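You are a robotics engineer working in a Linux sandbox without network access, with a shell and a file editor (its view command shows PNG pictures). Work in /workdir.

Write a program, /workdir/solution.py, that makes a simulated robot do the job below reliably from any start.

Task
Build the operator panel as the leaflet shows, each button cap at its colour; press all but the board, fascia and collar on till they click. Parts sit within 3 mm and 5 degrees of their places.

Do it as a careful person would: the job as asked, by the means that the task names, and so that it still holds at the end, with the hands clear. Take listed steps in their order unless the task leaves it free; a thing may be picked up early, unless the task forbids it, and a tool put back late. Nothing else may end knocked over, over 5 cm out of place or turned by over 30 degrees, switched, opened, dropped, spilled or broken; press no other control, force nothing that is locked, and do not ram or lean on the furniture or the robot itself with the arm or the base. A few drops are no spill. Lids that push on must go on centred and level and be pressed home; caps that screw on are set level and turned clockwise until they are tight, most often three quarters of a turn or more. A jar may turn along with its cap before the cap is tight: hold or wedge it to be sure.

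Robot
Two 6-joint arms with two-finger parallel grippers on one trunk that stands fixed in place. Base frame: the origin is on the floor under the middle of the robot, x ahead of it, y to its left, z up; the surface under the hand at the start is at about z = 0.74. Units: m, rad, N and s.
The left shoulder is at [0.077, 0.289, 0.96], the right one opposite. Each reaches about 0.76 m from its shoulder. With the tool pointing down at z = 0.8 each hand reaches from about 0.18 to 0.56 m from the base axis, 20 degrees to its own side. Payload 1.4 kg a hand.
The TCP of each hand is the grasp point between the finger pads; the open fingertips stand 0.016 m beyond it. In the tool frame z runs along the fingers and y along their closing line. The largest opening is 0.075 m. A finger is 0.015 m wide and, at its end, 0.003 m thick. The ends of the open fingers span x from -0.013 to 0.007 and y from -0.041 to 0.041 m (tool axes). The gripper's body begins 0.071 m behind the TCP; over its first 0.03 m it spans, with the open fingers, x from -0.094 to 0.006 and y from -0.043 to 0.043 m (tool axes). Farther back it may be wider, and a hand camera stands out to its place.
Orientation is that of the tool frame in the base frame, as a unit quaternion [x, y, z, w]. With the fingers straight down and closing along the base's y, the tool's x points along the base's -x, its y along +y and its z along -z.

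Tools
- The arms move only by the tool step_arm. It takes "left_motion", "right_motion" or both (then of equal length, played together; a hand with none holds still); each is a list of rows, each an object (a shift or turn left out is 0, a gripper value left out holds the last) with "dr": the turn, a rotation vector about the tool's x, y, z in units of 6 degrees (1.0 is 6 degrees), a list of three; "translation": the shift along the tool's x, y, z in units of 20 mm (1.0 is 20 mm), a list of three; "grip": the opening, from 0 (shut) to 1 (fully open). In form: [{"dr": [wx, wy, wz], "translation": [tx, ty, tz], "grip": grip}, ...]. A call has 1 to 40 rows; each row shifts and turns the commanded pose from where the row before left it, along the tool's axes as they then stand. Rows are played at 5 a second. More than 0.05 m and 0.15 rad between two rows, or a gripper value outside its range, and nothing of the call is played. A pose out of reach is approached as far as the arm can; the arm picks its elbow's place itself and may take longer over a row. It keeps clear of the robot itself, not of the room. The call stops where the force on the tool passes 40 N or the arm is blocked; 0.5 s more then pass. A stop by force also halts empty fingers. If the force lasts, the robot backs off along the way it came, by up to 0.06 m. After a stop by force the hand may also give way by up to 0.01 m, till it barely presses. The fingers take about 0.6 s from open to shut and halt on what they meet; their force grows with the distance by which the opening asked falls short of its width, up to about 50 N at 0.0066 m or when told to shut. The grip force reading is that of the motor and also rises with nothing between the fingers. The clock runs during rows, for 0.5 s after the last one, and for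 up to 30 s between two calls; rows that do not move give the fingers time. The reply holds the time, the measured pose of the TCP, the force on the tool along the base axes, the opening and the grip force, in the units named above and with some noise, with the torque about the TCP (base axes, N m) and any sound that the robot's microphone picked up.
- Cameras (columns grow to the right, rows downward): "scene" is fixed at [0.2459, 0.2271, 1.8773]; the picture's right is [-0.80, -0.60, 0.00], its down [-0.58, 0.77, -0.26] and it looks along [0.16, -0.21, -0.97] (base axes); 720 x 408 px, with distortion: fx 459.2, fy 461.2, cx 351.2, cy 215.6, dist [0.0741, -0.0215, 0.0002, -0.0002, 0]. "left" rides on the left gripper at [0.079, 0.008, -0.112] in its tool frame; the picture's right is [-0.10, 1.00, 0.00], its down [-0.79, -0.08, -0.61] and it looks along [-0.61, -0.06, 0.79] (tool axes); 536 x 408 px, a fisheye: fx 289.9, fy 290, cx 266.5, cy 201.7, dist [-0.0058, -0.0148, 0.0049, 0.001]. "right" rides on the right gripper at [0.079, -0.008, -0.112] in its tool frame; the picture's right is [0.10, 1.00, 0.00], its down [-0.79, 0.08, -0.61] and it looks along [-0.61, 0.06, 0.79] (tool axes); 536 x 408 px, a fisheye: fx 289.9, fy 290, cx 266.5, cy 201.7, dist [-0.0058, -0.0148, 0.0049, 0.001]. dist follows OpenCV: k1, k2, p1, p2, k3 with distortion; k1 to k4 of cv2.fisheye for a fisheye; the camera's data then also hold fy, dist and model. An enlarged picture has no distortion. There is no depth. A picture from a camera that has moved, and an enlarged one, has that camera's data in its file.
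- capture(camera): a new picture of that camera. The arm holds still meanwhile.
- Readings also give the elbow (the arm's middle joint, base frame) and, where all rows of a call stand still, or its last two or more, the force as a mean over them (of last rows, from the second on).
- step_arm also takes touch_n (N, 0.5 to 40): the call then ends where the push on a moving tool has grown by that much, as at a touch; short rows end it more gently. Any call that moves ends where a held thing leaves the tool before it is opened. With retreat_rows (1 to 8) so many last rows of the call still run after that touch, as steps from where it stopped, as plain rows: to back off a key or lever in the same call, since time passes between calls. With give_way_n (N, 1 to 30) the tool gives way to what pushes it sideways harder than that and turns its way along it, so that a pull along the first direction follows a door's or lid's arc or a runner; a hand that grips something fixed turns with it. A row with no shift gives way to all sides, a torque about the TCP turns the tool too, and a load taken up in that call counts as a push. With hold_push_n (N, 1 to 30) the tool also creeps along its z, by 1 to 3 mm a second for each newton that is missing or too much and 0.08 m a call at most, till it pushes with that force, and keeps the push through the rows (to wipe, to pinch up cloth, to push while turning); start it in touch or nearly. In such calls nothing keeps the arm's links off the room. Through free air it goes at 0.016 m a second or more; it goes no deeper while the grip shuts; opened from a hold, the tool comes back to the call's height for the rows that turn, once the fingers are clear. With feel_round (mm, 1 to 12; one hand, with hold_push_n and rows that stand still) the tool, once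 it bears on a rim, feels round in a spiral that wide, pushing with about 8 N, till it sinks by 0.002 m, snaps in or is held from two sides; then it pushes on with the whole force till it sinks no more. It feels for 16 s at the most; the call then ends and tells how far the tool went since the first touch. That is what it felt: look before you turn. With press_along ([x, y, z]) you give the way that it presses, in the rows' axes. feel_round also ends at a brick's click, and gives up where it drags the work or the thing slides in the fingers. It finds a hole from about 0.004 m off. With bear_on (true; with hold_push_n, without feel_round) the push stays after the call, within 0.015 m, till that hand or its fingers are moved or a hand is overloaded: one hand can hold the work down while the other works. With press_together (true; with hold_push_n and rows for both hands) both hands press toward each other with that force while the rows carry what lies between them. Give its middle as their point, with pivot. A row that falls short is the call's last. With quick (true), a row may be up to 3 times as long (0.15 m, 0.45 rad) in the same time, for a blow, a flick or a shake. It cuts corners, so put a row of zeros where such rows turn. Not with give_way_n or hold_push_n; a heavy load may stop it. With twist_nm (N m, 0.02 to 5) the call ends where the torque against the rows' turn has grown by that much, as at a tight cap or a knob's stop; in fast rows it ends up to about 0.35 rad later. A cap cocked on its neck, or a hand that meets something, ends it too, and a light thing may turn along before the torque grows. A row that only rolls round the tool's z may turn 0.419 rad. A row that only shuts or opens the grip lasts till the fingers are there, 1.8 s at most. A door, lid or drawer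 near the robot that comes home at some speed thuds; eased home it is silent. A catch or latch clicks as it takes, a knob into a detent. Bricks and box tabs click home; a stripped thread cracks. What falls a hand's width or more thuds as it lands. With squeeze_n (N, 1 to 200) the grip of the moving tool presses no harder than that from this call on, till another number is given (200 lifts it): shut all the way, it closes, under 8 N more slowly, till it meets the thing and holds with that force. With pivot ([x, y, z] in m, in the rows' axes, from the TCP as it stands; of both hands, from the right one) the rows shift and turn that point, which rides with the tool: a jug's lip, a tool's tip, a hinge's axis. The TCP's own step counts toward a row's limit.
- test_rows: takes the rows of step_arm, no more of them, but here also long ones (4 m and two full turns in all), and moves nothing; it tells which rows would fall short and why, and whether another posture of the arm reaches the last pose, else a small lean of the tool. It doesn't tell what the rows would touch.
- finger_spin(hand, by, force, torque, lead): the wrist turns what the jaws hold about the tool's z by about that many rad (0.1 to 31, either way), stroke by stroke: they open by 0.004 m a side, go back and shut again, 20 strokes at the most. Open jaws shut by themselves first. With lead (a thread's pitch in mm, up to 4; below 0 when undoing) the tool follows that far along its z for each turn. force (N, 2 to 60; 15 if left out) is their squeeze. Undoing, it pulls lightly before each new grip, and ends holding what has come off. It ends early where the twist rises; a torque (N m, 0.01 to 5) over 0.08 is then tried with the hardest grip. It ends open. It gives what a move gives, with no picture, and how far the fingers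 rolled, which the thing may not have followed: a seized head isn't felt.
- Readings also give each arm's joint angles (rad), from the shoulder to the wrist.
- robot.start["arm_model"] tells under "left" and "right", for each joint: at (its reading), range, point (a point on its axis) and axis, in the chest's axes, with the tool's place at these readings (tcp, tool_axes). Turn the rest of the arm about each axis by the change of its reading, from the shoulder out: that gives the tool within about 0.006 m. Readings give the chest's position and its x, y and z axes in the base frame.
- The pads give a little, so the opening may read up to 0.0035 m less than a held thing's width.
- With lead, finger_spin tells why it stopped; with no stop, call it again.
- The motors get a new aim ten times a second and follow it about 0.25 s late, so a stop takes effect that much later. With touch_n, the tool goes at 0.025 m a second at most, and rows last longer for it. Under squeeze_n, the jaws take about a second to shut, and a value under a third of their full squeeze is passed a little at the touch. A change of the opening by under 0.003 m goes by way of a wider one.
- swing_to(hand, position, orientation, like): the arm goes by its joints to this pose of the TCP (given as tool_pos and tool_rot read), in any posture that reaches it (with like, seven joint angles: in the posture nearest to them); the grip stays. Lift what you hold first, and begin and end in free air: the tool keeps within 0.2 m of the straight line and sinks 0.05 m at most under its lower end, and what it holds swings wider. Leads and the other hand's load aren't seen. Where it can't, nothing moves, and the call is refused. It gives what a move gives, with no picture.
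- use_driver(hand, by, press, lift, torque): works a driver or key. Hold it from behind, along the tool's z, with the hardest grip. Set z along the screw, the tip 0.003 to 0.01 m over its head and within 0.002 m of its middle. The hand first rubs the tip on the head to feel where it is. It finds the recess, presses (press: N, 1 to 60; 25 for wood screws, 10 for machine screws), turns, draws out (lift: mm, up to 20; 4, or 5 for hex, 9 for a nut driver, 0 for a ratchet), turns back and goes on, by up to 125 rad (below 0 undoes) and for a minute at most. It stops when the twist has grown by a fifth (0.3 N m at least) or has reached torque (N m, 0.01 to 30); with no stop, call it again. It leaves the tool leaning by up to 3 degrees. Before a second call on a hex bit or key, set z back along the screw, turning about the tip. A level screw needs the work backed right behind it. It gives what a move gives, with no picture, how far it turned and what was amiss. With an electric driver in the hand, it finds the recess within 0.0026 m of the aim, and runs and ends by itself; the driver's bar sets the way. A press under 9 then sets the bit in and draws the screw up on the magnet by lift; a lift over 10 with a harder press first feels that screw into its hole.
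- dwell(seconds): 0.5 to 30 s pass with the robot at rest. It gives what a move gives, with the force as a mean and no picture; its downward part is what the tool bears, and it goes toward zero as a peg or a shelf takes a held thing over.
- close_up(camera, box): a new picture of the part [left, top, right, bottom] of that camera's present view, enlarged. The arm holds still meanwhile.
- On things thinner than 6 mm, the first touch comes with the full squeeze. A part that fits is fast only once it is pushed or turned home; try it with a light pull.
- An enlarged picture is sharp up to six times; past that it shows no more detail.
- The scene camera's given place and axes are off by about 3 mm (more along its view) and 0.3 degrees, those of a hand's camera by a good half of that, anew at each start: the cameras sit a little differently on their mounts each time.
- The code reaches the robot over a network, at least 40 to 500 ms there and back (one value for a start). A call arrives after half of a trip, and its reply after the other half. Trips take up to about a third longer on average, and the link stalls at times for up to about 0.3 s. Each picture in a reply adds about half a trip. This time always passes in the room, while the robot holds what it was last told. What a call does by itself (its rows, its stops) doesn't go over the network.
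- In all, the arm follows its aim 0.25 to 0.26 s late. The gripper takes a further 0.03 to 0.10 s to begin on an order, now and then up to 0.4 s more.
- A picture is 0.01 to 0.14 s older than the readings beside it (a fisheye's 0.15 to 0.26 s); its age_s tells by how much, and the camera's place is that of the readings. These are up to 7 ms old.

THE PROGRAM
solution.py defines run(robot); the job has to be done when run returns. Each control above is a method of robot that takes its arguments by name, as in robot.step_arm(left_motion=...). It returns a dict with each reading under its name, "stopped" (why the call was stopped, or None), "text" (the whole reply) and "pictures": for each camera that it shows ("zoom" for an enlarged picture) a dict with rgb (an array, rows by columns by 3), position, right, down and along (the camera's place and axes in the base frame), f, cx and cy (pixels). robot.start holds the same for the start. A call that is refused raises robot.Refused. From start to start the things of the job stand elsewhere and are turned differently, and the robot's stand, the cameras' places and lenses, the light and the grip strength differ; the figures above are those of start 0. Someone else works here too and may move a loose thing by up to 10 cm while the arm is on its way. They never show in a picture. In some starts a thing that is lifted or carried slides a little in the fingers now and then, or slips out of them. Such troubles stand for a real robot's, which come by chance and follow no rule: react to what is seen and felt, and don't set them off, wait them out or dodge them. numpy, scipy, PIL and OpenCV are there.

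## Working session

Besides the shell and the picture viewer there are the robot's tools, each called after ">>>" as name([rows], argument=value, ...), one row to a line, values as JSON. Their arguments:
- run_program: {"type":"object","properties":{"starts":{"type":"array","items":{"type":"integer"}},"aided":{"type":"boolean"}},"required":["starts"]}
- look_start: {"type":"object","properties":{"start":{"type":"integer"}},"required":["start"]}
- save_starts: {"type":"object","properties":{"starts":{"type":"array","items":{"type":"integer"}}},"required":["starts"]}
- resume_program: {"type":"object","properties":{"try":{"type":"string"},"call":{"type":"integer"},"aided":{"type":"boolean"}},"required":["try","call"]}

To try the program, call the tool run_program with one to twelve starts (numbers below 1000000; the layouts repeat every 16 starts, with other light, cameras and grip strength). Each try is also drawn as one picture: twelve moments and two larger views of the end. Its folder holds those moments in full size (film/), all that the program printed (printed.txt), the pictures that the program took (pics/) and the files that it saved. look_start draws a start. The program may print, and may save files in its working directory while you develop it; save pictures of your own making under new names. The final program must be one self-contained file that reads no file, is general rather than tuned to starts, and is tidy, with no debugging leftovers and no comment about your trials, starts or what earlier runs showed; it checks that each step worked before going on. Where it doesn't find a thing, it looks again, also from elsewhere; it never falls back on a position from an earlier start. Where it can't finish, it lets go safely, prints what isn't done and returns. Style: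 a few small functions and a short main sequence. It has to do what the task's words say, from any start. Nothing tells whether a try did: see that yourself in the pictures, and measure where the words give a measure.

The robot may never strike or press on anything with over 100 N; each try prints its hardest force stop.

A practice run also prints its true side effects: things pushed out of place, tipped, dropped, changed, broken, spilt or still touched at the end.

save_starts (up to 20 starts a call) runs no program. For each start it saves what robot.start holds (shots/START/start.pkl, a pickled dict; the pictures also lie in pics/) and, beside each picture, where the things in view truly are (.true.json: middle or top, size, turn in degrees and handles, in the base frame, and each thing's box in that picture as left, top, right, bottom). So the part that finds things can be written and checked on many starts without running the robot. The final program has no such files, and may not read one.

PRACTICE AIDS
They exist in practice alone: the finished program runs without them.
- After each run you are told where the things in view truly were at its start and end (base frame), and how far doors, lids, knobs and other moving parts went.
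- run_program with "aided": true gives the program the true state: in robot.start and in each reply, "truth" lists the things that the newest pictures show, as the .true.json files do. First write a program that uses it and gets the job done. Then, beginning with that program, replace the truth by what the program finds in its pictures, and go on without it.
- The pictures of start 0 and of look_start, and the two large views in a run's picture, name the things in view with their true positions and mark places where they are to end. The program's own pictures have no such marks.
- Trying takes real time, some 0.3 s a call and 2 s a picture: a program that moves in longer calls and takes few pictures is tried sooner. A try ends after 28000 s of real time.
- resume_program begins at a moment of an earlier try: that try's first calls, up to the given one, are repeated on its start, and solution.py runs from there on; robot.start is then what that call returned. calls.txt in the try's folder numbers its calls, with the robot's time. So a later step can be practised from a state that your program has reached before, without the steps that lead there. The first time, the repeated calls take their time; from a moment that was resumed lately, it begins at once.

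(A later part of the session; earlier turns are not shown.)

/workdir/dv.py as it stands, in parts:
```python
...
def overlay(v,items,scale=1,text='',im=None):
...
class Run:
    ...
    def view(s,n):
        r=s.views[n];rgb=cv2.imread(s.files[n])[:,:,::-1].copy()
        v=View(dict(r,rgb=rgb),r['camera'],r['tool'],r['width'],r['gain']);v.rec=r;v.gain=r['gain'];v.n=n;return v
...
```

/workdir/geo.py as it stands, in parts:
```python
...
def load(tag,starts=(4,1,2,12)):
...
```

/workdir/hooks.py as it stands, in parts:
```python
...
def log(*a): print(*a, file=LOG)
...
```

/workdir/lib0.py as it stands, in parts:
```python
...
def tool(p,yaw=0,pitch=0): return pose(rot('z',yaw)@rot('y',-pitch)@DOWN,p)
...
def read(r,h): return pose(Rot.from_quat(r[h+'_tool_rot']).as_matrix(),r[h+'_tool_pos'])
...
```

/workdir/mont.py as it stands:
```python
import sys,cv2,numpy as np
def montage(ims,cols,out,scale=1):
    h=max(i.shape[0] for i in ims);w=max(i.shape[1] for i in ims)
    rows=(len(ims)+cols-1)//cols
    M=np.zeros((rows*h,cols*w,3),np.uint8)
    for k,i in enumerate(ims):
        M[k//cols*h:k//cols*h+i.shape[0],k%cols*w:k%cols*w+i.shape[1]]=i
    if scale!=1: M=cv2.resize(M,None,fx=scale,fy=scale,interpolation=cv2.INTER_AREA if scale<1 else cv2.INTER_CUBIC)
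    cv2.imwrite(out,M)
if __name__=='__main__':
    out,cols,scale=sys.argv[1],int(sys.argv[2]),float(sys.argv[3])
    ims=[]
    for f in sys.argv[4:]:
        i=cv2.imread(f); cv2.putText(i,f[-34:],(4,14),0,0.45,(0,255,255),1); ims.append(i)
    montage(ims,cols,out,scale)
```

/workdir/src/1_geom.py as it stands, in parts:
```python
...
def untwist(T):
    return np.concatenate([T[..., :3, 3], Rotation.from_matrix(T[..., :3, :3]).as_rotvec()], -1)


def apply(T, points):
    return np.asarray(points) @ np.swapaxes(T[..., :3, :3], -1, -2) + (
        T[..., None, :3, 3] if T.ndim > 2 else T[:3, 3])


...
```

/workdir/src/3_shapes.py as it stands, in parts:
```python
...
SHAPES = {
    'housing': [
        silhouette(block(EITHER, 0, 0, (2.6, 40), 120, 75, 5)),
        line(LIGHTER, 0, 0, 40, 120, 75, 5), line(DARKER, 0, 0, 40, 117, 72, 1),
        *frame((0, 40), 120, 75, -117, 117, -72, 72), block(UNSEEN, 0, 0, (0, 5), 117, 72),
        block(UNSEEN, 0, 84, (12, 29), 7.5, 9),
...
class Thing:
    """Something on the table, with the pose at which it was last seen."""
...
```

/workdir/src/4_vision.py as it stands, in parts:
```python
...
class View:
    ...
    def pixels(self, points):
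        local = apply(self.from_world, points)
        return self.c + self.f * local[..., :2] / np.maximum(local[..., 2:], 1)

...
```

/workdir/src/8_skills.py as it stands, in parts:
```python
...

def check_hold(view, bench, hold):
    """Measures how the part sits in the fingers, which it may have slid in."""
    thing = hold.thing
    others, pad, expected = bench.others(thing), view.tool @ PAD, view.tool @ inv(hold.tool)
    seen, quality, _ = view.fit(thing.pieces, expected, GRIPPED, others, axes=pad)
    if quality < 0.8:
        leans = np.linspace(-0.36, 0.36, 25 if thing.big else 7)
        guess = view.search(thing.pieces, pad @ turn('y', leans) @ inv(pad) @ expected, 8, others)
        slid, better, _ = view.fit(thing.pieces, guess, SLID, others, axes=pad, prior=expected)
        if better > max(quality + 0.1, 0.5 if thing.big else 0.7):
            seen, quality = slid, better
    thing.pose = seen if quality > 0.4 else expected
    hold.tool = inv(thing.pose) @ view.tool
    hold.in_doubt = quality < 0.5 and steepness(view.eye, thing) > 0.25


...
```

>>> run_program(starts=[97,101,102,96,98,103,104,100])

```text
start 97: the program ran to its end; ended at 1299 s after 695 calls; force stops 0; side effects: none; picture: runs/036_start97/film.png
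truly, at the start (base frame, m): green circuit board middle [0.522, 0.459, 0.767], turned -92.0 degrees; black fascia middle [0.473, -0.215, 0.747], turned -89.0 degrees; yellow collar middle [0.246, -0.122, 0.744], turned 31.0 degrees; orange relay middle [0.422, 0.5, 0.749], turned -80.0 degrees; orange relay middle [0.558, 0.231, 0.749], turned -174.0 degrees; blue screen middle [0.363, 0.333, 0.747], turned -137.0 degrees; grey push rivet middle [0.209, 0.51, 0.753], turned 63.0 degrees; grey push rivet middle [0.305, 0.05, 0.753], turned -36.0 degrees; grey push rivet middle [0.295, 0.28, 0.753], turned 141.0 degrees; grey push rivet middle [0.22, -0.046, 0.753], turned 40.0 degrees; white glass window middle [0.234, 0.363, 0.747], turned 23.0 degrees; green button cap middle [0.345, -0.123, 0.748], turned -157.0 degrees; blue button cap middle [0.268, -0.301, 0.748], turned 11.0 degrees; white button cap middle [0.224, 0.011, 0.748], turned 4.0 degrees; orange button cap middle [0.304, -0.106, 0.748], turned 117.0 degrees; yellow button cap middle [0.347, -0.308, 0.748], turned 36.0 degrees
truly, at the end (base frame, m): green circuit board middle [0.415, 0.151, 0.779], turned -90.0 degrees; black fascia middle [0.415, 0.15, 0.781], turned -90.0 degrees; yellow collar middle [0.433, 0.075, 0.792], turned 72.0 degrees; orange relay middle [0.395, 0.198, 0.768], turned -90.0 degrees; orange relay middle [0.396, 0.107, 0.768], turned 90.0 degrees; blue screen middle [0.437, 0.163, 0.77], turned 90.0 degrees; grey push rivet middle [0.478, 0.258, 0.786], turned 7.0 degrees; grey push rivet middle [0.351, 0.042, 0.786], turned -30.0 degrees; grey push rivet middle [0.477, 0.042, 0.786], turned 114.0 degrees; grey push rivet middle [0.352, 0.258, 0.786], turned 118.0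 degrees; white glass window middle [0.437, 0.162, 0.79], turned -90.0 degrees; green button cap middle [0.368, 0.08, 0.797], turned -133.0 degrees; blue button cap middle [0.368, 0.192, 0.797], turned 21.0 degrees; white button cap middle [0.368, 0.164, 0.797], turned 23.0 degrees; orange button cap middle [0.368, 0.136, 0.797], turned 133.0 degrees; yellow button cap middle [0.368, 0.108, 0.797], turned 96.0 degrees
the window is not where it was; looking again
The panel is built.
calls 695 real 2627 wait 2540

start 101: the program ran to its end; ended at 814 s after 419 calls; force stops 0; side effects: none; picture: runs/036_start101/film.png
truly, at the start (base frame, m): green circuit board middle [0.637, 0.398, 0.767], turned 44.0 degrees; black fascia middle [0.647, -0.313, 0.747], turned 11.0 degrees; yellow collar middle [0.338, -0.382, 0.744], turned -8.0 degrees; orange relay middle [0.658, 0.135, 0.749], turned -15.0 degrees; orange relay middle [0.313, 0.108, 0.749], turned -95.0 degrees; blue screen middle [0.364, 0.371, 0.747], turned 119.0 degrees; grey push rivet middle [0.569, 0.196, 0.753], turned -159.0 degrees; grey push rivet middle [0.531, 0.248, 0.753], turned -180.0 degrees; grey push rivet middle [0.565, -0.142, 0.753], turned -55.0 degrees; grey push rivet middle [0.4, -0.056, 0.753], turned 162.0 degrees; white glass window middle [0.414, 0.239, 0.747], turned -81.0 degrees; green button cap middle [0.325, -0.293, 0.748], turned 142.0 degrees; blue button cap middle [0.486, -0.307, 0.748], turned 46.0 degrees; white button cap middle [0.343, -0.084, 0.748], turned -41.0 degrees; orange button cap middle [0.446, -0.175, 0.748], turned 52.0 degrees; yellow button cap middle [0.433, -0.304, 0.748], turned -142.0 degrees
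truly, at the end (base frame, m): green circuit board middle [0.51, 0.213, 0.795], turned -82.0 degrees; black fascia middle [0.647, -0.313, 0.747], turned 11.0 degrees; yellow collar middle [0.338, -0.382, 0.744], turned -8.0 degrees; orange relay middle [0.658, 0.135, 0.749], turned -15.0 degrees; orange relay middle [0.485, 0.251, 0.775], turned -82.0 degrees; blue screen middle [0.53, 0.225, 0.782], turned 98.0 degrees; grey push rivet middle [0.569, 0.196, 0.753], turned -159.0 degrees; grey push rivet middle [0.565, -0.142, 0.753], turned -55.0 degrees; grey push rivet middle [0.4, -0.056, 0.753], turned 162.0 degrees; white glass window middle [0.414, 0.239, 0.747], turned -81.0 degrees; green button cap middle [0.325, -0.293, 0.748], turned 142.0 degrees; blue button cap middle [0.486, -0.307, 0.748], turned 46.0 degrees; white button cap middle [0.343, -0.084, 0.748], turned -41.0 degrees; orange button cap middle [0.446, -0.175, 0.748], turned 52.0 degrees; yellow button cap middle [0.433, -0.304, 0.748], turned -142.0 degrees; green button cap middle [0.341, -0.204, 0.748], turned -109.0 degrees
the relay does not sit in its place; looking again
the board is not where it was; looking again
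the housing was not found again; looking again
the housing was not found again; looking again
the housing was not found again; looking again
the housing was not found again; looking again
the housing was not found again; looking again
Stopped: the housing was not found again
Not fitted: relay, relay, fascia, rivet, rivet, rivet, rivet, window, cap, cap, cap, cap, cap, cap, knob, knob, collar, mushroom
calls 419 real 1593 wait 1521

start 102: the program ran to its end; ended at 1344 s after 879 calls; force stops 0; side effects: none; picture: runs/036_start102/film.png
truly, at the start (base frame, m): green circuit board middle [0.659, 0.342, 0.767], turned -178.0 degrees; black fascia middle [0.643, -0.315, 0.747], turned -100.0 degrees; yellow collar middle [0.359, -0.383, 0.744], turned 103.0 degrees; orange relay middle [0.378, 0.229, 0.749], turned 98.0 degrees; orange relay middle [0.46, 0.022, 0.749], turned -121.0 degrees; blue screen middle [0.473, 0.379, 0.747], turned 47.0 degrees; grey push rivet middle [0.519, 0.145, 0.753], turned 42.0 degrees; grey push rivet middle [0.574, 0.201, 0.753], turned -3.0 degrees; grey push rivet middle [0.44, 0.222, 0.753], turned 69.0 degrees; grey push rivet middle [0.714, 0.023, 0.753], turned 127.0 degrees; white glass window middle [0.443, 0.167, 0.747], turned 175.0 degrees; green button cap middle [0.442, -0.209, 0.748], turned -177.0 degrees; blue button cap middle [0.518, -0.359, 0.748], turned 163.0 degrees; white button cap middle [0.518, -0.18, 0.748], turned 132.0 degrees; orange button cap middle [0.517, -0.269, 0.748], turned 30.0 degrees; yellow button cap middle [0.461, -0.414, 0.748], turned -8.0 degrees
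truly, at the end (base frame, m): green circuit board middle [0.564, 0.0, 0.779], turned -90.0 degrees; black fascia middle [0.565, 0.0, 0.781], turned -90.0 degrees; yellow collar middle [0.583, -0.074, 0.792], turned 146.0 degrees; orange relay middle [0.545, 0.048, 0.768], turned 90.0 degrees; orange relay middle [0.545, -0.044, 0.768], turned -90.0 degrees; blue screen middle [0.586, 0.012, 0.77], turned -90.0 degrees; grey push rivet middle [0.502, 0.108, 0.786], turned 28.0 degrees; grey push rivet middle [0.628, 0.108, 0.786], turned -3.0 degrees; grey push rivet middle [0.502, -0.108, 0.786], turned 40.0 degrees; grey push rivet middle [0.628, -0.108, 0.786], turned 80.0 degrees; white glass window middle [0.587, 0.012, 0.79], turned 90.0 degrees; green button cap middle [0.517, 0.07, 0.797], turned -127.0 degrees; blue button cap middle [0.517, 0.042, 0.797], turned -145.0 degrees; white button cap middle [0.517, 0.014, 0.797], turned 175.0 degrees; orange button cap middle [0.517, -0.014, 0.797], turned 80.0 degrees; yellow button cap middle [0.517, -0.042, 0.797], turned 61.0 degrees
the board is not where it was; looking again
The panel is built.
calls 879 real 2689 wait 2589

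start 96: the program ran to its end; ended at 1368 s after 773 calls; force stops 0; side effects: none; picture: runs/036_start96/film.png
truly, at the start (base frame, m): green circuit board middle [0.572, 0.305, 0.767], turned -86.0 degrees; black fascia middle [0.682, -0.297, 0.747], turned -10.0 degrees; yellow collar middle [0.337, -0.311, 0.744], turned -74.0 degrees; orange relay middle [0.636, 0.043, 0.749], turned 2.0 degrees; orange relay middle [0.401, -0.071, 0.749], turned -82.0 degrees; blue screen middle [0.34, 0.269, 0.747], turned -92.0 degrees; grey push rivet middle [0.343, 0.184, 0.753], turned 140.0 degrees; grey push rivet middle [0.642, -0.003, 0.753], turned -161.0 degrees; grey push rivet middle [0.651, -0.111, 0.753], turned 70.0 degrees; grey push rivet middle [0.654, -0.054, 0.753], turned -81.0 degrees; white glass window middle [0.49, 0.48, 0.747], turned 129.0 degrees; green button cap middle [0.365, -0.219, 0.748], turned 29.0 degrees; blue button cap middle [0.435, -0.343, 0.748], turned 114.0 degrees; white button cap middle [0.349, -0.099, 0.748], turned -49.0 degrees; orange button cap middle [0.395, -0.131, 0.748], turned -43.0 degrees; yellow button cap middle [0.516, -0.372, 0.748], turned -79.0 degrees
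truly, at the end (base frame, m): green circuit board middle [0.515, 0.06, 0.791], turned -92.0 degrees; black fascia middle [0.682, -0.297, 0.747], turned -10.0 degrees; yellow collar middle [0.337, -0.311, 0.744], turned -74.0 degrees; orange relay middle [0.56, -0.103, 0.749], turned -161.0 degrees; orange relay middle [0.495, 0.019, 0.771], turned -92.0 degrees; blue screen middle [0.537, 0.073, 0.784], turned -92.0 degrees; grey push rivet middle [0.343, 0.184, 0.753], turned 140.0 degrees; grey push rivet middle [0.642, -0.003, 0.753], turned -161.0 degrees; grey push rivet middle [0.651, -0.111, 0.753], turned 70.0 degrees; grey push rivet middle [0.654, -0.054, 0.753], turned -81.0 degrees; white glass window middle [0.49, 0.48, 0.747], turned 129.0 degrees; green button cap middle [0.365, -0.219, 0.748], turned 29.0 degrees; blue button cap middle [0.435, -0.343, 0.748], turned 114.0 degrees; white button cap middle [0.349, -0.099, 0.748], turned -49.0 degrees; orange button cap middle [0.395, -0.131, 0.748], turned -43.0 degrees; yellow button cap middle [0.516, -0.372, 0.748], turned -79.0 degrees
the board is not where it was; looking again
the board is not where it was; looking again
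the board is not where it was; looking again
the board is not where it was; looking again
the board is not where it was; looking again
the board is not where it was; looking again
the board is not where it was; looking again
Stopped: the board is not where it was
Not fitted: relay, fascia, rivet, rivet, rivet, rivet, window, cap, cap, cap, cap, cap, cap, knob, knob, collar, mushroom
calls 773 real 2393 wait 2287

start 98: the program ran to its end; ended at 1758 s after 994 calls; force stops 0; side effects: none; picture: runs/036_start98/film.png
truly, at the start (base frame, m): green circuit board middle [0.676, 0.383, 0.767], turned -85.0 degrees; black fascia middle [0.633, -0.215, 0.747], turned -85.0 degrees; yellow collar middle [0.356, -0.143, 0.744], turned 174.0 degrees; orange relay middle [0.705, 0.183, 0.749], turned 35.0 degrees; orange relay middle [0.384, 0.199, 0.749], turned 119.0 degrees; blue screen middle [0.417, 0.421, 0.747], turned -179.0 degrees; grey push rivet middle [0.459, -0.08, 0.753], turned -63.0 degrees; grey push rivet middle [0.431, -0.181, 0.753], turned 128.0 degrees; grey push rivet middle [0.69, 0.022, 0.753], turned -2.0 degrees; grey push rivet middle [0.568, 0.229, 0.753], turned 88.0 degrees; white glass window middle [0.49, 0.307, 0.747], turned 35.0 degrees; green button cap middle [0.473, -0.306, 0.748], turned -100.0 degrees; blue button cap middle [0.571, -0.442, 0.748], turned 93.0 degrees; white button cap middle [0.416, -0.066, 0.748], turned 96.0 degrees; orange button cap middle [0.382, -0.213, 0.748], turned 32.0 degrees; yellow button cap middle [0.43, -0.281, 0.748], turned -92.0 degrees
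truly, at the end (base frame, m): green circuit board middle [0.565, 0.05, 0.779], turned -90.0 degrees; black fascia middle [0.565, 0.05, 0.781], turned -90.0 degrees; yellow collar middle [0.583, -0.025, 0.792], turned 173.0 degrees; orange relay middle [0.546, 0.006, 0.768], turned 90.0 degrees; orange relay middle [0.546, 0.098, 0.768], turned 90.0 degrees; blue screen middle [0.587, 0.062, 0.77], turned 90.0 degrees; grey push rivet middle [0.502, -0.058, 0.786], turned -61.0 degrees; grey push rivet middle [0.502, 0.158, 0.786], turned -178.0 degrees; grey push rivet middle [0.628, -0.058, 0.786], turned -16.0 degrees; grey push rivet middle [0.628, 0.158, 0.786], turned 78.0 degrees; white glass window middle [0.587, 0.062, 0.79], turned -90.0 degrees; green button cap middle [0.518, -0.02, 0.797], turned -69.0 degrees; blue button cap middle [0.518, 0.092, 0.797], turned 165.0 degrees; white button cap middle [0.518, 0.064, 0.797], turned 110.0 degrees; orange button cap middle [0.518, 0.036, 0.797], turned 81.0 degrees; yellow button cap middle [0.518, 0.008, 0.797], turned -39.0 degrees
the screen is not where it was; looking again
The panel is built.
calls 994 real 3479 wait 3385

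start 103: the program ran to its end; ended at 1553 s after 985 calls; force stops 0; side effects: none; picture: runs/036_start103/film.png
truly, at the start (base frame, m): green circuit board middle [0.592, 0.387, 0.767], turned 98.0 degrees; black fascia middle [0.651, -0.253, 0.747], turned -70.0 degrees; yellow collar middle [0.378, -0.435, 0.744], turned -61.0 degrees; orange relay middle [0.388, 0.2, 0.749], turned -155.0 degrees; orange relay middle [0.413, 0.106, 0.749], turned -148.0 degrees; blue screen middle [0.66, 0.134, 0.747], turned -99.0 degrees; grey push rivet middle [0.408, 0.398, 0.753], turned -38.0 degrees; grey push rivet middle [0.378, -0.203, 0.753], turned -159.0 degrees; grey push rivet middle [0.472, 0.214, 0.753], turned -121.0 degrees; grey push rivet middle [0.4, -0.263, 0.753], turned 159.0 degrees; white glass window middle [0.393, 0.257, 0.747], turned 175.0 degrees; green button cap middle [0.417, -0.365, 0.748], turned 60.0 degrees; blue button cap middle [0.349, -0.306, 0.748], turned -175.0 degrees; white button cap middle [0.384, -0.082, 0.748], turned -29.0 degrees; orange button cap middle [0.365, -0.162, 0.748], turned -1.0 degrees; yellow button cap middle [0.413, -0.227, 0.748], turned -86.0 degrees
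truly, at the end (base frame, m): green circuit board middle [0.515, 0.05, 0.779], turned -90.0 degrees; black fascia middle [0.516, 0.051, 0.781], turned -90.0 degrees; yellow collar middle [0.533, -0.025, 0.792], turned -10.0 degrees; orange relay middle [0.496, 0.098, 0.767], turned -90.0 degrees; orange relay middle [0.496, 0.006, 0.768], turned -91.0 degrees; blue screen middle [0.537, 0.062, 0.77], turned 90.0 degrees; grey push rivet middle [0.452, 0.158, 0.786], turned -79.0 degrees; grey push rivet middle [0.452, -0.058, 0.786], turned -146.0 degrees; grey push rivet middle [0.578, 0.158, 0.786], turned -125.0 degrees; grey push rivet middle [0.578, -0.058, 0.786], turned 178.0 degrees; white glass window middle [0.538, 0.063, 0.79], turned 90.0 degrees; green button cap middle [0.468, -0.02, 0.797], turned 95.0 degrees; blue button cap middle [0.468, 0.092, 0.797], turned -106.0 degrees; white button cap middle [0.468, 0.064, 0.797], turned -19.0 degrees; orange button cap middle [0.468, 0.036, 0.797], turned 37.0 degrees; yellow button cap middle [0.468, 0.008, 0.797], turned -50.0 degrees
The panel is built.
calls 985 real 3206 wait 3109

start 104: the program ran to its end; ended at 1236 s after 722 calls; force stops 0; side effects: none; picture: runs/036_start104/film.png
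truly, at the start (base frame, m): green circuit board middle [0.512, 0.364, 0.767], turned -104.0 degrees; black fascia middle [0.492, -0.269, 0.747], turned -111.0 degrees; yellow collar middle [0.313, -0.177, 0.744], turned 31.0 degrees; orange relay middle [0.35, 0.417, 0.749], turned -89.0 degrees; orange relay middle [0.378, 0.467, 0.749], turned 134.0 degrees; blue screen middle [0.245, 0.463, 0.747], turned 38.0 degrees; grey push rivet middle [0.247, 0.269, 0.753], turned 40.0 degrees; grey push rivet middle [0.237, -0.147, 0.753], turned 103.0 degrees; grey push rivet middle [0.311, 0.092, 0.753], turned 159.0 degrees; grey push rivet middle [0.425, -0.08, 0.753], turned -134.0 degrees; white glass window middle [0.344, 0.313, 0.747], turned 29.0 degrees; green button cap middle [0.339, -0.269, 0.748], turned -174.0 degrees; blue button cap middle [0.213, -0.364, 0.748], turned 6.0 degrees; white button cap middle [0.349, -0.069, 0.748], turned -162.0 degrees; orange button cap middle [0.235, -0.21, 0.748], turned -77.0 degrees; yellow button cap middle [0.276, -0.292, 0.748], turned -84.0 degrees
truly, at the end (base frame, m): green circuit board middle [0.415, 0.101, 0.779], turned -90.0 degrees; black fascia middle [0.415, 0.1, 0.781], turned -90.0 degrees; yellow collar middle [0.433, 0.026, 0.792], turned 46.0 degrees; orange relay middle [0.396, 0.149, 0.768], turned -90.0 degrees; orange relay middle [0.396, 0.057, 0.768], turned 90.0 degrees; blue screen middle [0.437, 0.113, 0.77], turned -90.0 degrees; grey push rivet middle [0.352, 0.208, 0.786], turned -1.0 degrees; grey push rivet middle [0.352, -0.008, 0.786], turned 104.0 degrees; grey push rivet middle [0.478, -0.008, 0.786], turned 133.0 degrees; grey push rivet middle [0.478, 0.208, 0.786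], turned -107.0 degrees; white glass window middle [0.437, 0.112, 0.79], turned -90.0 degrees; green button cap middle [0.368, 0.031, 0.797], turned -139.0 degrees; blue button cap middle [0.368, 0.143, 0.797], turned -28.0 degrees; white button cap middle [0.368, 0.115, 0.797], turned -142.0 degrees; orange button cap middle [0.368, 0.087, 0.797], turned -76.0 degrees; yellow button cap middle [0.368, 0.059, 0.797], turned -42.0 degrees
The panel is built.
calls 722 real 2700 wait 2609

start 100: the program ran to its end; ended at 1217 s after 697 calls; force stops 0; side effects: none; picture: runs/036_start100/film.png
truly, at the start (base frame, m): green circuit board middle [0.47, 0.375, 0.767], turned -90.0 degrees; black fascia middle [0.488, -0.203, 0.747], turned -94.0 degrees; yellow collar middle [0.258, -0.283, 0.744], turned 17.0 degrees; orange relay middle [0.255, 0.406, 0.749], turned 163.0 degrees; orange relay middle [0.574, 0.392, 0.749], turned 119.0 degrees; blue screen middle [0.32, 0.469, 0.747], turned 49.0 degrees; grey push rivet middle [0.22, 0.341, 0.753], turned 147.0 degrees; grey push rivet middle [0.283, 0.205, 0.753], turned -176.0 degrees; grey push rivet middle [0.37, 0.271, 0.753], turned -28.0 degrees; grey push rivet middle [0.291, 0.117, 0.753], turned 32.0 degrees; white glass window middle [0.286, 0.3, 0.747], turned -68.0 degrees; green button cap middle [0.365, -0.095, 0.748], turned -112.0 degrees; blue button cap middle [0.282, -0.382, 0.748], turned 15.0 degrees; white button cap middle [0.284, -0.017, 0.748], turned -47.0 degrees; orange button cap middle [0.37, -0.138, 0.748], turned -69.0 degrees; yellow button cap middle [0.333, -0.186, 0.748], turned 163.0 degrees
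truly, at the end (base frame, m): green circuit board middle [0.415, 0.101, 0.779], turned -90.0 degrees; black fascia middle [0.415, 0.1, 0.781], turned -90.0 degrees; yellow collar middle [0.434, 0.025, 0.792], turned 46.0 degrees; orange relay middle [0.395, 0.149, 0.768], turned 90.0 degrees; blue screen middle [0.437, 0.113, 0.77], turned -90.0 degrees; grey push rivet middle [0.352, -0.008, 0.786], turned 89.0 degrees; grey push rivet middle [0.352, 0.208, 0.786], turned 180.0 degrees; grey push rivet middle [0.478, 0.208, 0.786], turned -46.0 degrees; grey push rivet middle [0.478, -0.008, 0.786], turned 13.0 degrees; white glass window middle [0.437, 0.112, 0.79], turned -90.0 degrees; green button cap middle [0.368, 0.17, 0.797], turned -72.0 degrees; blue button cap middle [0.368, 0.142, 0.797], turned 133.0 degrees; white button cap middle [0.368, 0.114, 0.797], turned -33.0 degrees; orange button cap middle [0.368, 0.086, 0.797], turned -40.0 degrees; yellow button cap middle [0.368, 0.058, 0.797], turned -170.0 degrees; green button cap middle [0.368, 0.03, 0.797], turned 64.0 degrees
The panel is built.
calls 697 real 2613 wait 2520
```

```bash
cd /workdir; grep -n "" runs/036_start101/log.txt | sed -n '/relay/,$p' | cut -d: -f2- | cut -c1-130 | head -64; echo; echo; sed -n '/= [0-9]* screen/,$p' runs/036_start96/log.txt | cut -c1-130 | head -70
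```

```text
===== 214 relay l p10 w22 [308. 121.] -> [492. 103.] FINAL
  sight 217 q0.93 st0.84 1.1 -0.8 -1.0 -0.2
    222 lower x5  : 0.5 1.5 -0.5 Fz -0.6 
  sight 224 q0.92 st0.79 0.9 -0.9 -0.0 0.2
    227 lower x3  : -0.6 -0.3 1.4 Fz -0.1 
  picked w21.1 0.8 -1.1 -0.0
  hold 232 q0.88 1.3 0.1 -2.5 0.2 14.4 -0.2
  shift 232 q0.76 joint 0.73 -0.3 2.8 0.0 refine 0.4 -0.1 0.1
    234 lower x1  : 0.6 -0.1 11.3 0.0 -0.5 -0.1 Fz 1.2 
    237 lower x3  : 0.4 -0.6 10.5 0.1 -0.4 -0.1 Fz 3.1 
    238 press x1 4.0 : 0.7 -0.8 10.3 -0.1 -0.2 0.2 Fz 4.0 
  CAUGHT 238
  hold 243 q0.83 -0.2 0.1 0.3 -0.1 0.2 0.1
  shift 243 q0.78 joint 0.77 0.1 0.3 0.1 refine 0.4 -0.2 0.1
    249 lower x5  : -0.4 1.3 12.1 -0.1 -0.1 0.0 Fz 6.3 
    250 lower x1  : -0.6 0.4 12.0 -0.1 -0.2 -0.0 Fz 7.9 
    251 press x1 4.0 : -0.1 0.0 12.2 0.1 -0.2 -0.2 Fz 7.4 
  CAUGHT 251
  hold 256 q0.87 1.1 -0.0 1.9 -0.0 0.5 -0.0
  shift 256 q0.76 joint 0.77 0.6 -0.2 0.2 refine 0.4 -0.2 0.1
    259 lower x2  : -2.4 3.4 10.3 0.3 0.4 0.0 Fz 2.4 
    261 lower x2  : -1.6 3.5 9.7 0.2 0.5 -0.1 Fz 7.1 
    262 press x1 4.0 : -0.8 3.0 10.1 -0.1 -0.2 -0.5 Fz 6.3 
  CAUGHT 262
  hold 267 q0.87 -0.2 -0.0 0.3 -0.1 0.1 0.1
  shift 267 q0.75 joint 0.77 -0.2 -1.2 0.3 refine 0.4 -0.2 0.1
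    270 lower x2  : -4.2 0.0 8.1 0.2 0.0 -0.0 Fz -0.2 
    273 lower x3  : -3.1 1.0 5.3 0.2 0.1 -0.0 Fz 6.6 
    274 press x1 4.0 : -2.9 1.2 4.0 0.3 0.1 -0.3 Fz 7.1 
    275 press x1 12.0 : -3.2 0.4 2.2 0.2 0.3 -0.4 Fz 6.2 
    276 press x1 17.0 : -2.0 1.6 2.0 0.0 0.1 -0.2 Fz 9.3 
    277 press x1 22.0 : -3.0 -0.0 1.8 0.3 -0.1 -0.3 Fz 10.1 
  THUMB
  shift 283 q0.77 joint 0.63 0.6 0.6 0.1 refine 0.1 0.0 0.1
  RECOVER 283 the relay does not sit in its place 
===== 287 relay l p29 w22 [488. 106.] -> [490. 103.] FINAL
  sight 291 q0.84 st0.72 0.5 -0.2 0.4 -0.6
  sight 294 q0.77 st0.65 0.2 2.5 -1.5 0.2
    298 lower x4  : 0.4 -0.2 -0.1 Fz -0.1 
  sight 300 q0.66 st0.58 -1.3 1.7 0.1 0.2
    302 lower x2  : 0.9 -0.2 1.7 Fz 0.4 
  picked w20.8 -1.6 -1.2 -0.4
  hold 307 q0.82 4.7 0.0 -3.4 -0.3 -15.0 0.5
  RECOVER 307 the board is not where it was 
  hold 311 q0.80 0.2 -0.0 -0.3 -0.1 0.0 0.0
    313 lower x1  : 12.0 -1.9 25.3 -0.8 -2.3 0.1 Fz 6.2 
    314 lower x1  : 11.4 -1.8 25.4 -0.8 -2.4 -0.0 Fz 8.4 
  CAUGHT 314
  RECOVER 338 the housing was not found again AFRESH
  RECOVER 358 the housing was not found again 
  RECOVER 378 the housing was not found again AFRESH
  RECOVER 398 the housing was not found again 


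===== 194 screen r p45 w32 [340. 266.] -> [541.  60.] FINAL
  sight 199 q0.88 st0.48 -1.4 1.6 0.0 0.1
    203 lower x4  : -0.0 -0.4 -0.6 Fz 0.3 
  sight 205 q0.95 st0.34 -0.1 0.4 0.3 -0.1
    207 lower x2  : -0.9 -1.1 1.4 Fz 1.2 
  picked w30.9 -1.0 -1.3 0.2
  hold 212 q0.97 -0.6 -0.2 0.3 -0.2 -0.0 -0.3
  shift 212 q0.77 joint 0.79 -1.3 0.4 0.3 refine 0.0 -0.0 0.0
    214 lower x1  : -0.3 0.3 6.9 0.2 -0.2 -0.1 Fz -2.2 
    217 lower x3  : 0.8 0.7 4.4 0.2 -0.0 -0.1 Fz 3.2 
    218 press x1 4.0 : 0.1 -0.2 -0.5 0.0 0.0 0.1 Fz 2.9 SNAP
@220 
===== 220 relay r p15 w22 [407. -76.] -> [500.   4.] FINAL
  sight 223 q0.94 st0.81 -0.0 0.3 -0.7 0.0
    228 lower x5  : 0.3 -0.1 0.5 Fz -0.5 
  sight 230 q0.90 st0.75 -0.3 -0.1 0.1 -0.1
    233 lower x3  : -0.4 -0.6 -0.1 Fz 0.7 
  picked w21.1 0.0 0.3 0.1
  hold 238 q0.94 -0.1 -0.0 -0.4 -0.1 -0.3 0.0
  shift 238 q0.85 joint 0.79 1.9 -0.6 0.5 refine 0.5 0.0 0.1
    242 lower x3  : -0.2 -1.1 7.0 -0.0 0.0 0.0 Fz 1.1 
    246 lower x4  : -0.9 0.8 4.8 -0.2 -0.0 0.0 Fz 4.4 
    247 press x1 12.0 : -0.3 0.5 -1.4 -0.3 0.2 0.1 Fz 2.6 SNAP
@249 
===== 249 relay l p20 w18 [392. 180.] -> [500.  95.] FINAL
  sight 253 q0.98 st0.75 5.2 0.5 0.4 -0.1
    257 lower x4  : 0.5 0.9 0.7 Fz 0.2 
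  sight 259 q0.98 st0.68 -0.1 0.8 -0.3 0.1
    262 lower x3  : 1.0 -0.9 0.7 Fz 0.5 
  picked w17.1 -1.6 -0.1 -0.3
  hold 267 q0.98 -0.2 0.0 -0.6 -0.0 1.2 0.1
  shift 267 q0.86 joint 0.80 -0.4 -1.6 1.0 refine 0.0 -0.0 0.0
    270 lower x2  : 0.0 -1.1 9.4 -0.3 -0.1 -0.2 Fz 0.0 
    272 lower x2  : 0.5 -0.5 7.7 -0.1 -0.1 -0.1 Fz 7.8 
    273 press x1 4.0 : 1.0 -1.5 7.8 -0.5 -0.3 0.4 Fz 4.6 
  CAUGHT 273
  hold 278 q0.87 0.3 0.0 -1.3 -0.1 -1.5 0.2
  shift 278 q0.86 joint 0.80 0.4 0.7 1.0 refine 0.0 -0.1 0.0
    281 lower x2  : 1.3 1.0 11.4 -0.1 -0.4 -0.1 Fz -0.7 
    284 lower x3  : 1.0 0.3 8.2 -0.1 -0.3 0.1 Fz 5.2 
    285 press x1 4.0 : 1.8 -0.2 8.2 -0.2 -0.5 0.0 Fz 7.0 
  CAUGHT 285
  hold 290 q1.00 0.1 0.0 0.7 0.0 1.6 -0.0
  shift 290 q0.79 joint 0.74 -1.0 -0.5 0.5 refine -0.1 -0.1 0.0
    293 lower x2  : 0.9 -0.3 10.3 -0.2 -0.6 -0.1 Fz 0.1 
    296 lower x3  : 1.4 0.0 8.4 -0.2 -0.4 -0.1 Fz 3.9 
    297 press x1 4.0 : 1.0 -1.4 8.5 -0.5 -0.5 0.2 Fz 6.8 
  CAUGHT 297
  hold 302 q1.00 -0.0 0.0 0.1 0.0 0.4 0.0
  shift 302 q0.77 joint 0.72 -0.2 -0.3 0.4 refine -0.1 -0.1 0.0
    305 lower x2  : -2.0 1.6 9.5 -0.2 0.2 -0.1 Fz -0.2 
    307 lower x2  : -1.5 0.9 8.6 -0.0 0.1 0.1 Fz 5.6 
    308 press x1 4.0 : -0.5 -0.1 8.4 -0.2 -0.1 0.5 Fz 6.5 
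  CAUGHT 308
  hold 313 q0.98 1.6 0.2 -3.4 -0.1 -2.4 0.0
  shift 313 q0.78 joint 0.74 0.5 0.7 0.4 refine -0.1 -0.1 0.1
    317 lower x3  : -0.6 2.9 10.4 0.4 0.2 0.2 Fz 1.3 
    319 lower x2  : -0.6 2.8 8.8 0.3 0.1 0.1 Fz 6.8 
    320 press x1 4.0 : -0.4 2.2 7.3 0.0 -0.1 0.3 Fz 5.8 
  CAUGHT 320
  hold 325 q1.00 -2.1 -0.3 4.7 0.1 2.8 -0.1
  RECOVER 325 the board is not where it was 
  hold 329 q1.00 -0.1 0.1 0.3 0.1 -0.2 -0.1
    332 lower x2  : -0.5 0.5 2.4 0.1 0.0 0.1 Fz 0.1 
    334 lower x2  : 0.5 -1.4 -0.5 -0.0 -0.2 -0.0 Fz 6.1 
===== 340 relay l p5 w22 [488. 204.] -> [499.  94.] FINAL
  sight 344 q0.98 st0.87 -1.4 0.9 -0.9 -0.0
    349 lower x5  : 0.3 0.3 0.5 Fz 0.7 
  sight 351 q0.99 st0.83 0.0 -0.5 -0.3 -0.1
    354 lower x3  : 0.7 -0.4 1.7 Fz 0.1 
```

```bash
cd /workdir && python - <<'E'
from dv import *
ims=[]
for run,ns in (('036_start101',(232,243,267,283,307)),('036_start96',(267,278,302,313,325))):
    r=Run(run)
    for n in ns:
        v=r.view(n);F=[f for f in r.fits if f['n']==n and f['caller']=='check_hold']
        print(run,n,[(round(f['q'],2)) for f in F])
        f=max(F,key=lambda f:f['q']) if F else None
        im=overlay(v,[(SHAPES['relay'],f['T'])] if f else [],scale=2,text='')
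        c=v.pixels(apply(f['T'],[0,0,0])) if f else np.array([268,268])
        x,y=np.clip(c*2-(260,300),0,1072-520).astype(int)
        im=im[y:y+520,x:x+520].copy();cv2.putText(im,'%s %d'%(run[9:],n),(4,20),0,.7,(0,255,255),2);ims.append(im)
montage(ims,5,'v/a.png',.72)
E
```

```text
036_start101 232 [np.float64(0.68), np.float64(0.88)]
036_start101 243 [np.float64(0.83)]
036_start101 267 [np.float64(0.87)]
036_start101 283 []
036_start101 307 [np.float64(0.51), np.float64(0.82)]
036_start96 267 [np.float64(0.98)]
036_start96 278 [np.float64(0.87)]
036_start96 302 [np.float64(1.0)]
036_start96 313 [np.float64(0.73), np.float64(0.98)]
036_start96 325 [np.float64(0.74), np.float64(1.0)]
```

View /workdir/v/a.png

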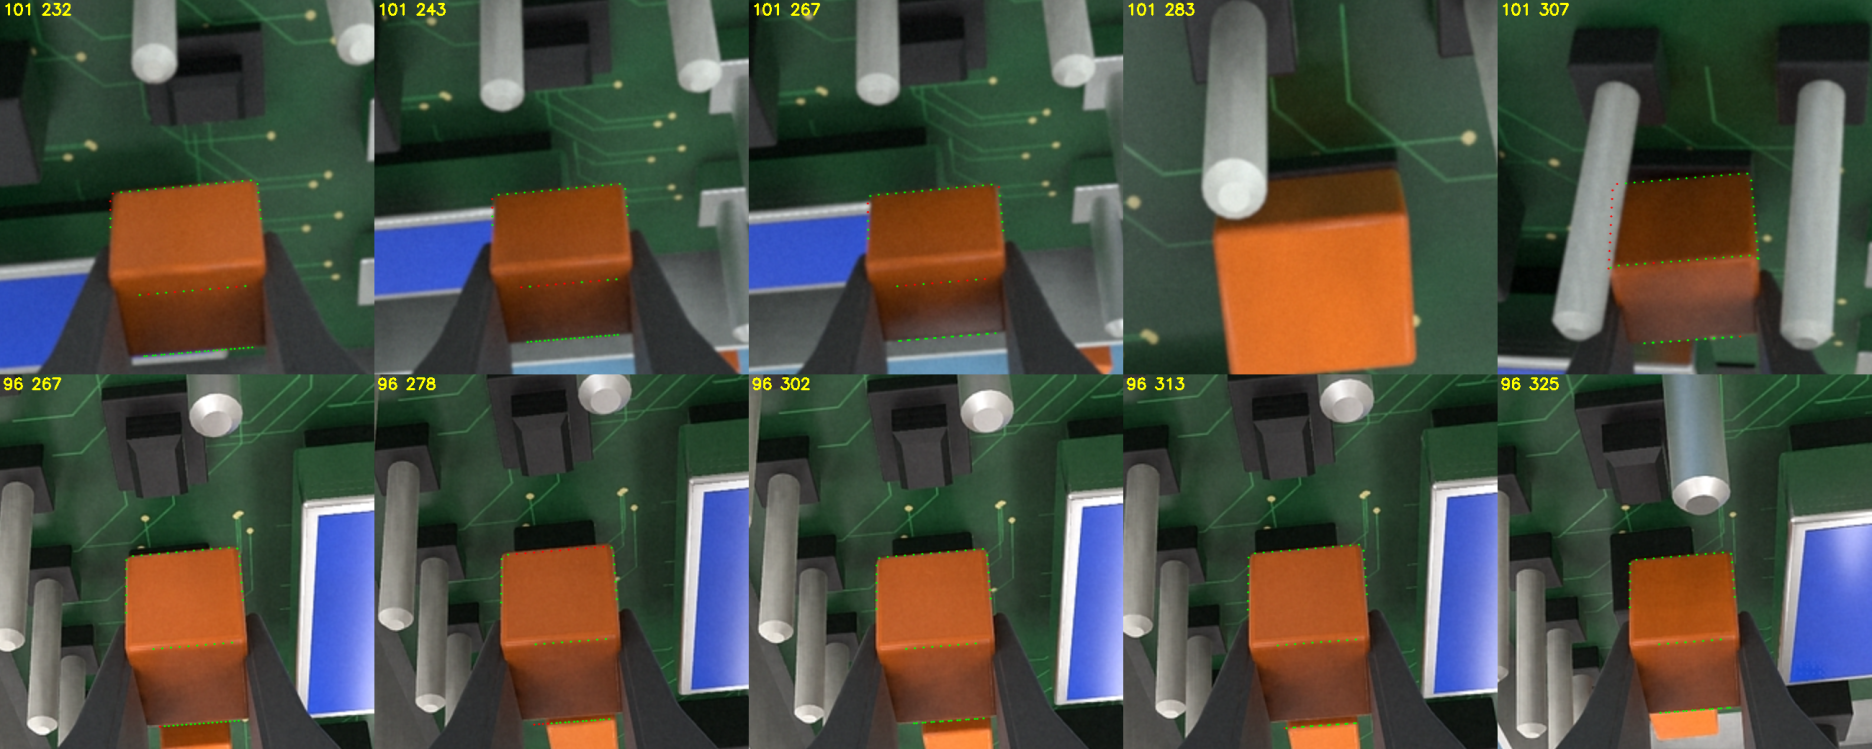

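```bash
cd /workdir && cat > t55.py <<'E'
# per snapped/seated part: total hold correction (pad frame) and residual at the snap, along the tool's x in the world
from dv import *
import re
rows=[]
for d in sorted(glob.glob('runs/02[68]*/log.txt')+glob.glob('runs/03[036]*/log.txt')):
    R=pickle.load(open(d[:-7]+'rec.pkl','rb'));V={v['n']:v for v in R['views']}
    for blk in re.split(r'(?======)',open(d).read()):
        m=re.match(r'===== (\d+) (.*?) ([lr]) p(\S+) w(\d+).*FINAL',blk)
        if not m or 'SNAP' not in blk or 'THUMB' in blk: continue
        H=[(int(l.split()[1]),np.array(l.split()[3:],float)) for l in blk.split('\n') if l.startswith('  hold')]
        s=[l for l in blk.split('\n') if 'SNAP' in l][0];res=np.array(s.split(':')[1].split()[:3],float)
        tot=sum(h for _,h in H);tool=V[H[-1][0]]['tool'];r=tool[:3,:3].T@res
        los=np.array([-.56,0,.83]);per=np.array([.83,0,.56])
        rows.append((m.group(2).split()[-1],int(m.group(5)),tot[:3]@los,tot[:3]@per,tot[4],r@los,r@per,r[1],res[2],blk.count('CAUGHT'),d[5:-8],m.group(1)))
pickle.dump(rows,open('v/rows.pkl','wb'))
for k in ('relay','screen','rivet','cap','knob','window','mushroom'):
    A=np.array([r[2:10] for r in rows if r[0]==k]);A=A[abs(A[:,2])<4.5]
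    print(k,len(A),'los shift %.1f±%.1f'%(A[:,0].mean(),A[:,0].std()),'resid los %.1f±%.1f per %.1f±%.1f y %.1f±%.1f'%tuple(x for c in(3,4,5) for x in(A[:,c].mean(),A[:,c].std())),'slope %.2f'%np.polyfit(A[:,0],A[:,3],1)[0],'caught',int((A[:,7]>0).sum()))
for r in rows:
    if r[0]=='relay': print(r[10],r[11],'w%d'%r[1],'los %.1f per %.1f rot %.1f | res los %.1f per %.1f y %.1f z %.1f'%r[2:9],'C'*r[9])
E
python t55.py; python - <<'E'
from dv import *
ims=[]
r=Run('036_start101')
v=r.view(232);F=[f for f in r.fits if f['n']==232]
ims.append(overlay(v,[(SHAPES['relay'],F[0]['T0'])],text='expected'));ims.append(overlay(v,[(SHAPES['relay'],F[0]['T'])],text='first fit'))
v=r.view(283);F=[f for f in r.fits if f['n']==283];print([(f['caller'],f['q']) for f in F],untwist(inv(F[-1]['k']['prior'])@F[-1]['T']))
ims.append(overlay(v,[(SHAPES['relay'],F[-1]['T'])],text='inspect'))
r=Run('036_start96');v=r.view(267);F=[f for f in r.fits if f['n']==267]
ims.append(overlay(v,[(SHAPES['board'],F[-1]['T'],[Thing(*o) for o in F[-1]['others']])],text='96 board'))
montage(ims,4,'v/a.png',.9)
E
```

```text
relay 42 los shift 0.4±0.9 resid los 1.0±0.6 per 0.3±0.5 y 0.1±0.6 slope 0.27 caught 6
screen 23 los shift -0.4±0.5 resid los 0.0±0.8 per 0.3±0.5 y 0.2±1.0 slope 0.05 caught 3
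rivet 74 los shift 0.1±0.3 resid los 0.9±0.9 per 0.3±0.8 y 0.1±0.8 slope 0.49 caught 5
cap 100 los shift 0.5±0.6 resid los 0.9±0.8 per 0.7±0.7 y -0.1±0.6 slope 0.14 caught 12
knob 33 los shift -0.0±0.5 resid los 0.2±0.9 per 0.8±0.8 y -0.0±0.5 slope 0.24 caught 9
window 16 los shift -0.2±0.5 resid los 0.5±0.6 per 0.0±0.7 y 0.7±0.7 slope -0.49 caught 0
mushroom 17 los shift -0.1±0.3 resid los 0.4±0.7 per 0.7±0.8 y -0.1±0.6 slope 0.37 caught 1
026_start32 232 w22 los -0.4 per 0.8 rot 1.9 | res los 0.9 per 0.1 y 0.1 z -0.5 
026_start32 262 w22 los -0.3 per -0.4 rot 2.0 | res los 1.8 per -0.0 y 0.3 z -1.3 
026_start34 235 w22 los 0.4 per -0.4 rot 2.5 | res los 0.4 per 0.6 y 0.2 z -0.7 
026_start36 197 w22 los 0.5 per -0.6 rot 2.2 | res los 0.2 per 0.0 y -0.7 z -0.1 
026_start36 225 w22 los 2.9 per 0.4 rot 1.8 | res los 2.0 per -0.3 y 0.1 z -1.4 
026_start45 208 w22 los 0.0 per 0.0 rot 2.9 | res los 0.2 per 0.7 y -1.4 z -0.7 C
026_start45 245 w22 los 0.4 per 0.1 rot 3.0 | res los 0.2 per 0.8 y -0.3 z -0.8 CC
028_start39 316 w22 los 0.8 per -1.4 rot -0.2 | res los 1.1 per 0.7 y -0.3 z -1.3 
028_start39 346 w18 los 0.1 per 0.3 rot 1.0 | res los 0.8 per -0.0 y 0.2 z -0.4 
028_start40 253 w22 los 0.3 per -0.2 rot 2.3 | res los 1.0 per 0.6 y -0.4 z -1.1 
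028_start40 280 w22 los -0.5 per 0.2 rot 1.4 | res los 0.8 per 0.5 y -0.1 z -0.9 
028_start50 224 w22 los 0.1 per 0.6 rot 2.5 | res los 0.1 per 0.1 y 0.5 z -0.2 
028_start50 283 w22 los 0.1 per -0.5 rot 1.1 | res los 1.6 per -0.3 y 1.2 z -0.6 
030_start106 205 w22 los 1.4 per 0.2 rot 3.4 | res los 1.8 per -0.2 y 0.1 z -1.0 C
030_start106 243 w18 los 3.5 per 0.2 rot -1.3 | res los 1.6 per 0.1 y 0.2 z -1.2 
030_start107 217 w22 los -0.9 per 0.7 rot 2.7 | res los 0.8 per 0.7 y 0.0 z -1.1 C
030_start107 255 w18 los 1.4 per -0.6 rot 3.0 | res los 1.0 per -0.8 y 1.5 z -0.1 CC
030_start108 202 w22 los 0.4 per -0.4 rot 2.2 | res los 0.8 per 0.2 y 0.3 z -0.6 
030_start108 230 w22 los 0.4 per -0.3 rot 0.0 | res los 1.9 per -0.9 y 0.4 z -1.3 
030_start110 196 w22 los 0.1 per 0.2 rot 0.0 | res los 1.7 per -0.9 y -0.4 z -1.2 
030_start110 224 w22 los 0.0 per -0.4 rot 1.9 | res los 1.4 per 0.3 y 0.1 z -1.2 
033_start105 357 w22 los 1.0 per -0.6 rot 1.2 | res los 1.2 per 0.8 y -0.7 z -1.4 
033_start105 386 w22 los 1.3 per -1.3 rot -0.2 | res los 1.2 per 0.6 y -0.3 z -1.3 
033_start109 195 w22 los 0.3 per -0.1 rot 1.7 | res los 0.7 per 0.5 y 0.4 z -0.8 
033_start109 223 w22 los -0.0 per 0.4 rot 2.2 | res los 0.5 per 0.8 y -0.5 z -0.9 
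033_start111 196 w22 los 1.7 per -1.1 rot 3.1 | res los 1.0 per -0.5 y 0.2 z -0.5 
033_start111 223 w22 los -0.4 per 0.7 rot 2.0 | res los 1.1 per 0.7 y 0.4 z -1.2 
033_start99 195 w22 los 0.8 per -0.2 rot -0.1 | res los 1.5 per 0.4 y 0.7 z -1.4 
033_start99 223 w22 los 0.4 per -1.2 rot 0.2 | res los 0.9 per 0.5 y -1.0 z -0.8 
036_start100 197 w22 los 0.6 per 0.2 rot 2.5 | res los -0.2 per -0.3 y -0.5 z 0.4 
036_start100 225 w22 los 0.8 per 0.2 rot 2.3 | res los 0.7 per 0.2 y -0.1 z -0.7 
036_start102 310 w22 los 0.0 per 0.1 rot 2.3 | res los 0.6 per 1.2 y 1.3 z -1.3 
036_start102 336 w22 los -0.0 per 0.2 rot 2.0 | res los 1.0 per 1.5 y 0.5 z -1.8 
036_start103 261 w22 los 0.7 per -1.2 rot -0.1 | res los 1.5 per -0.2 y -0.5 z -1.0 
036_start103 289 w18 los -1.2 per 0.5 rot 0.0 | res los -0.7 per 0.0 y 1.2 z 0.3 
036_start104 201 w22 los -0.1 per -0.3 rot 2.1 | res los 1.3 per 0.6 y -0.5 z -1.3 
036_start104 228 w22 los 1.1 per -0.8 rot -0.4 | res los 1.7 per 0.8 y -0.3 z -1.7 
036_start96 220 w22 los -0.3 per -0.3 rot -0.3 | res los 0.7 per 1.2 y 0.5 z -1.4 
036_start97 198 w22 los 0.2 per -0.1 rot 2.1 | res los 0.8 per 0.2 y 0.2 z -0.7 
036_start97 224 w18 los 1.0 per -0.3 rot 2.2 | res los 0.3 per -0.2 y 1.6 z -0.1 
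036_start98 249 w22 los 0.7 per 0.9 rot 1.8 | res los 1.4 per 0.4 y 0.8 z -1.2 
036_start98 306 w22 los -0.6 per 0.4 rot 2.8 | res los 1.0 per -0.1 y 0.8 z -0.4 C
[('find_shift', np.float64(0.6256742179072277)), ('find_shift', np.float64(0.7660626029654036)), ('inspect', np.float64(0.8278145695364238))] [ 0.   -3.56  2.54 -0.02 -0.01  0.  ]
```

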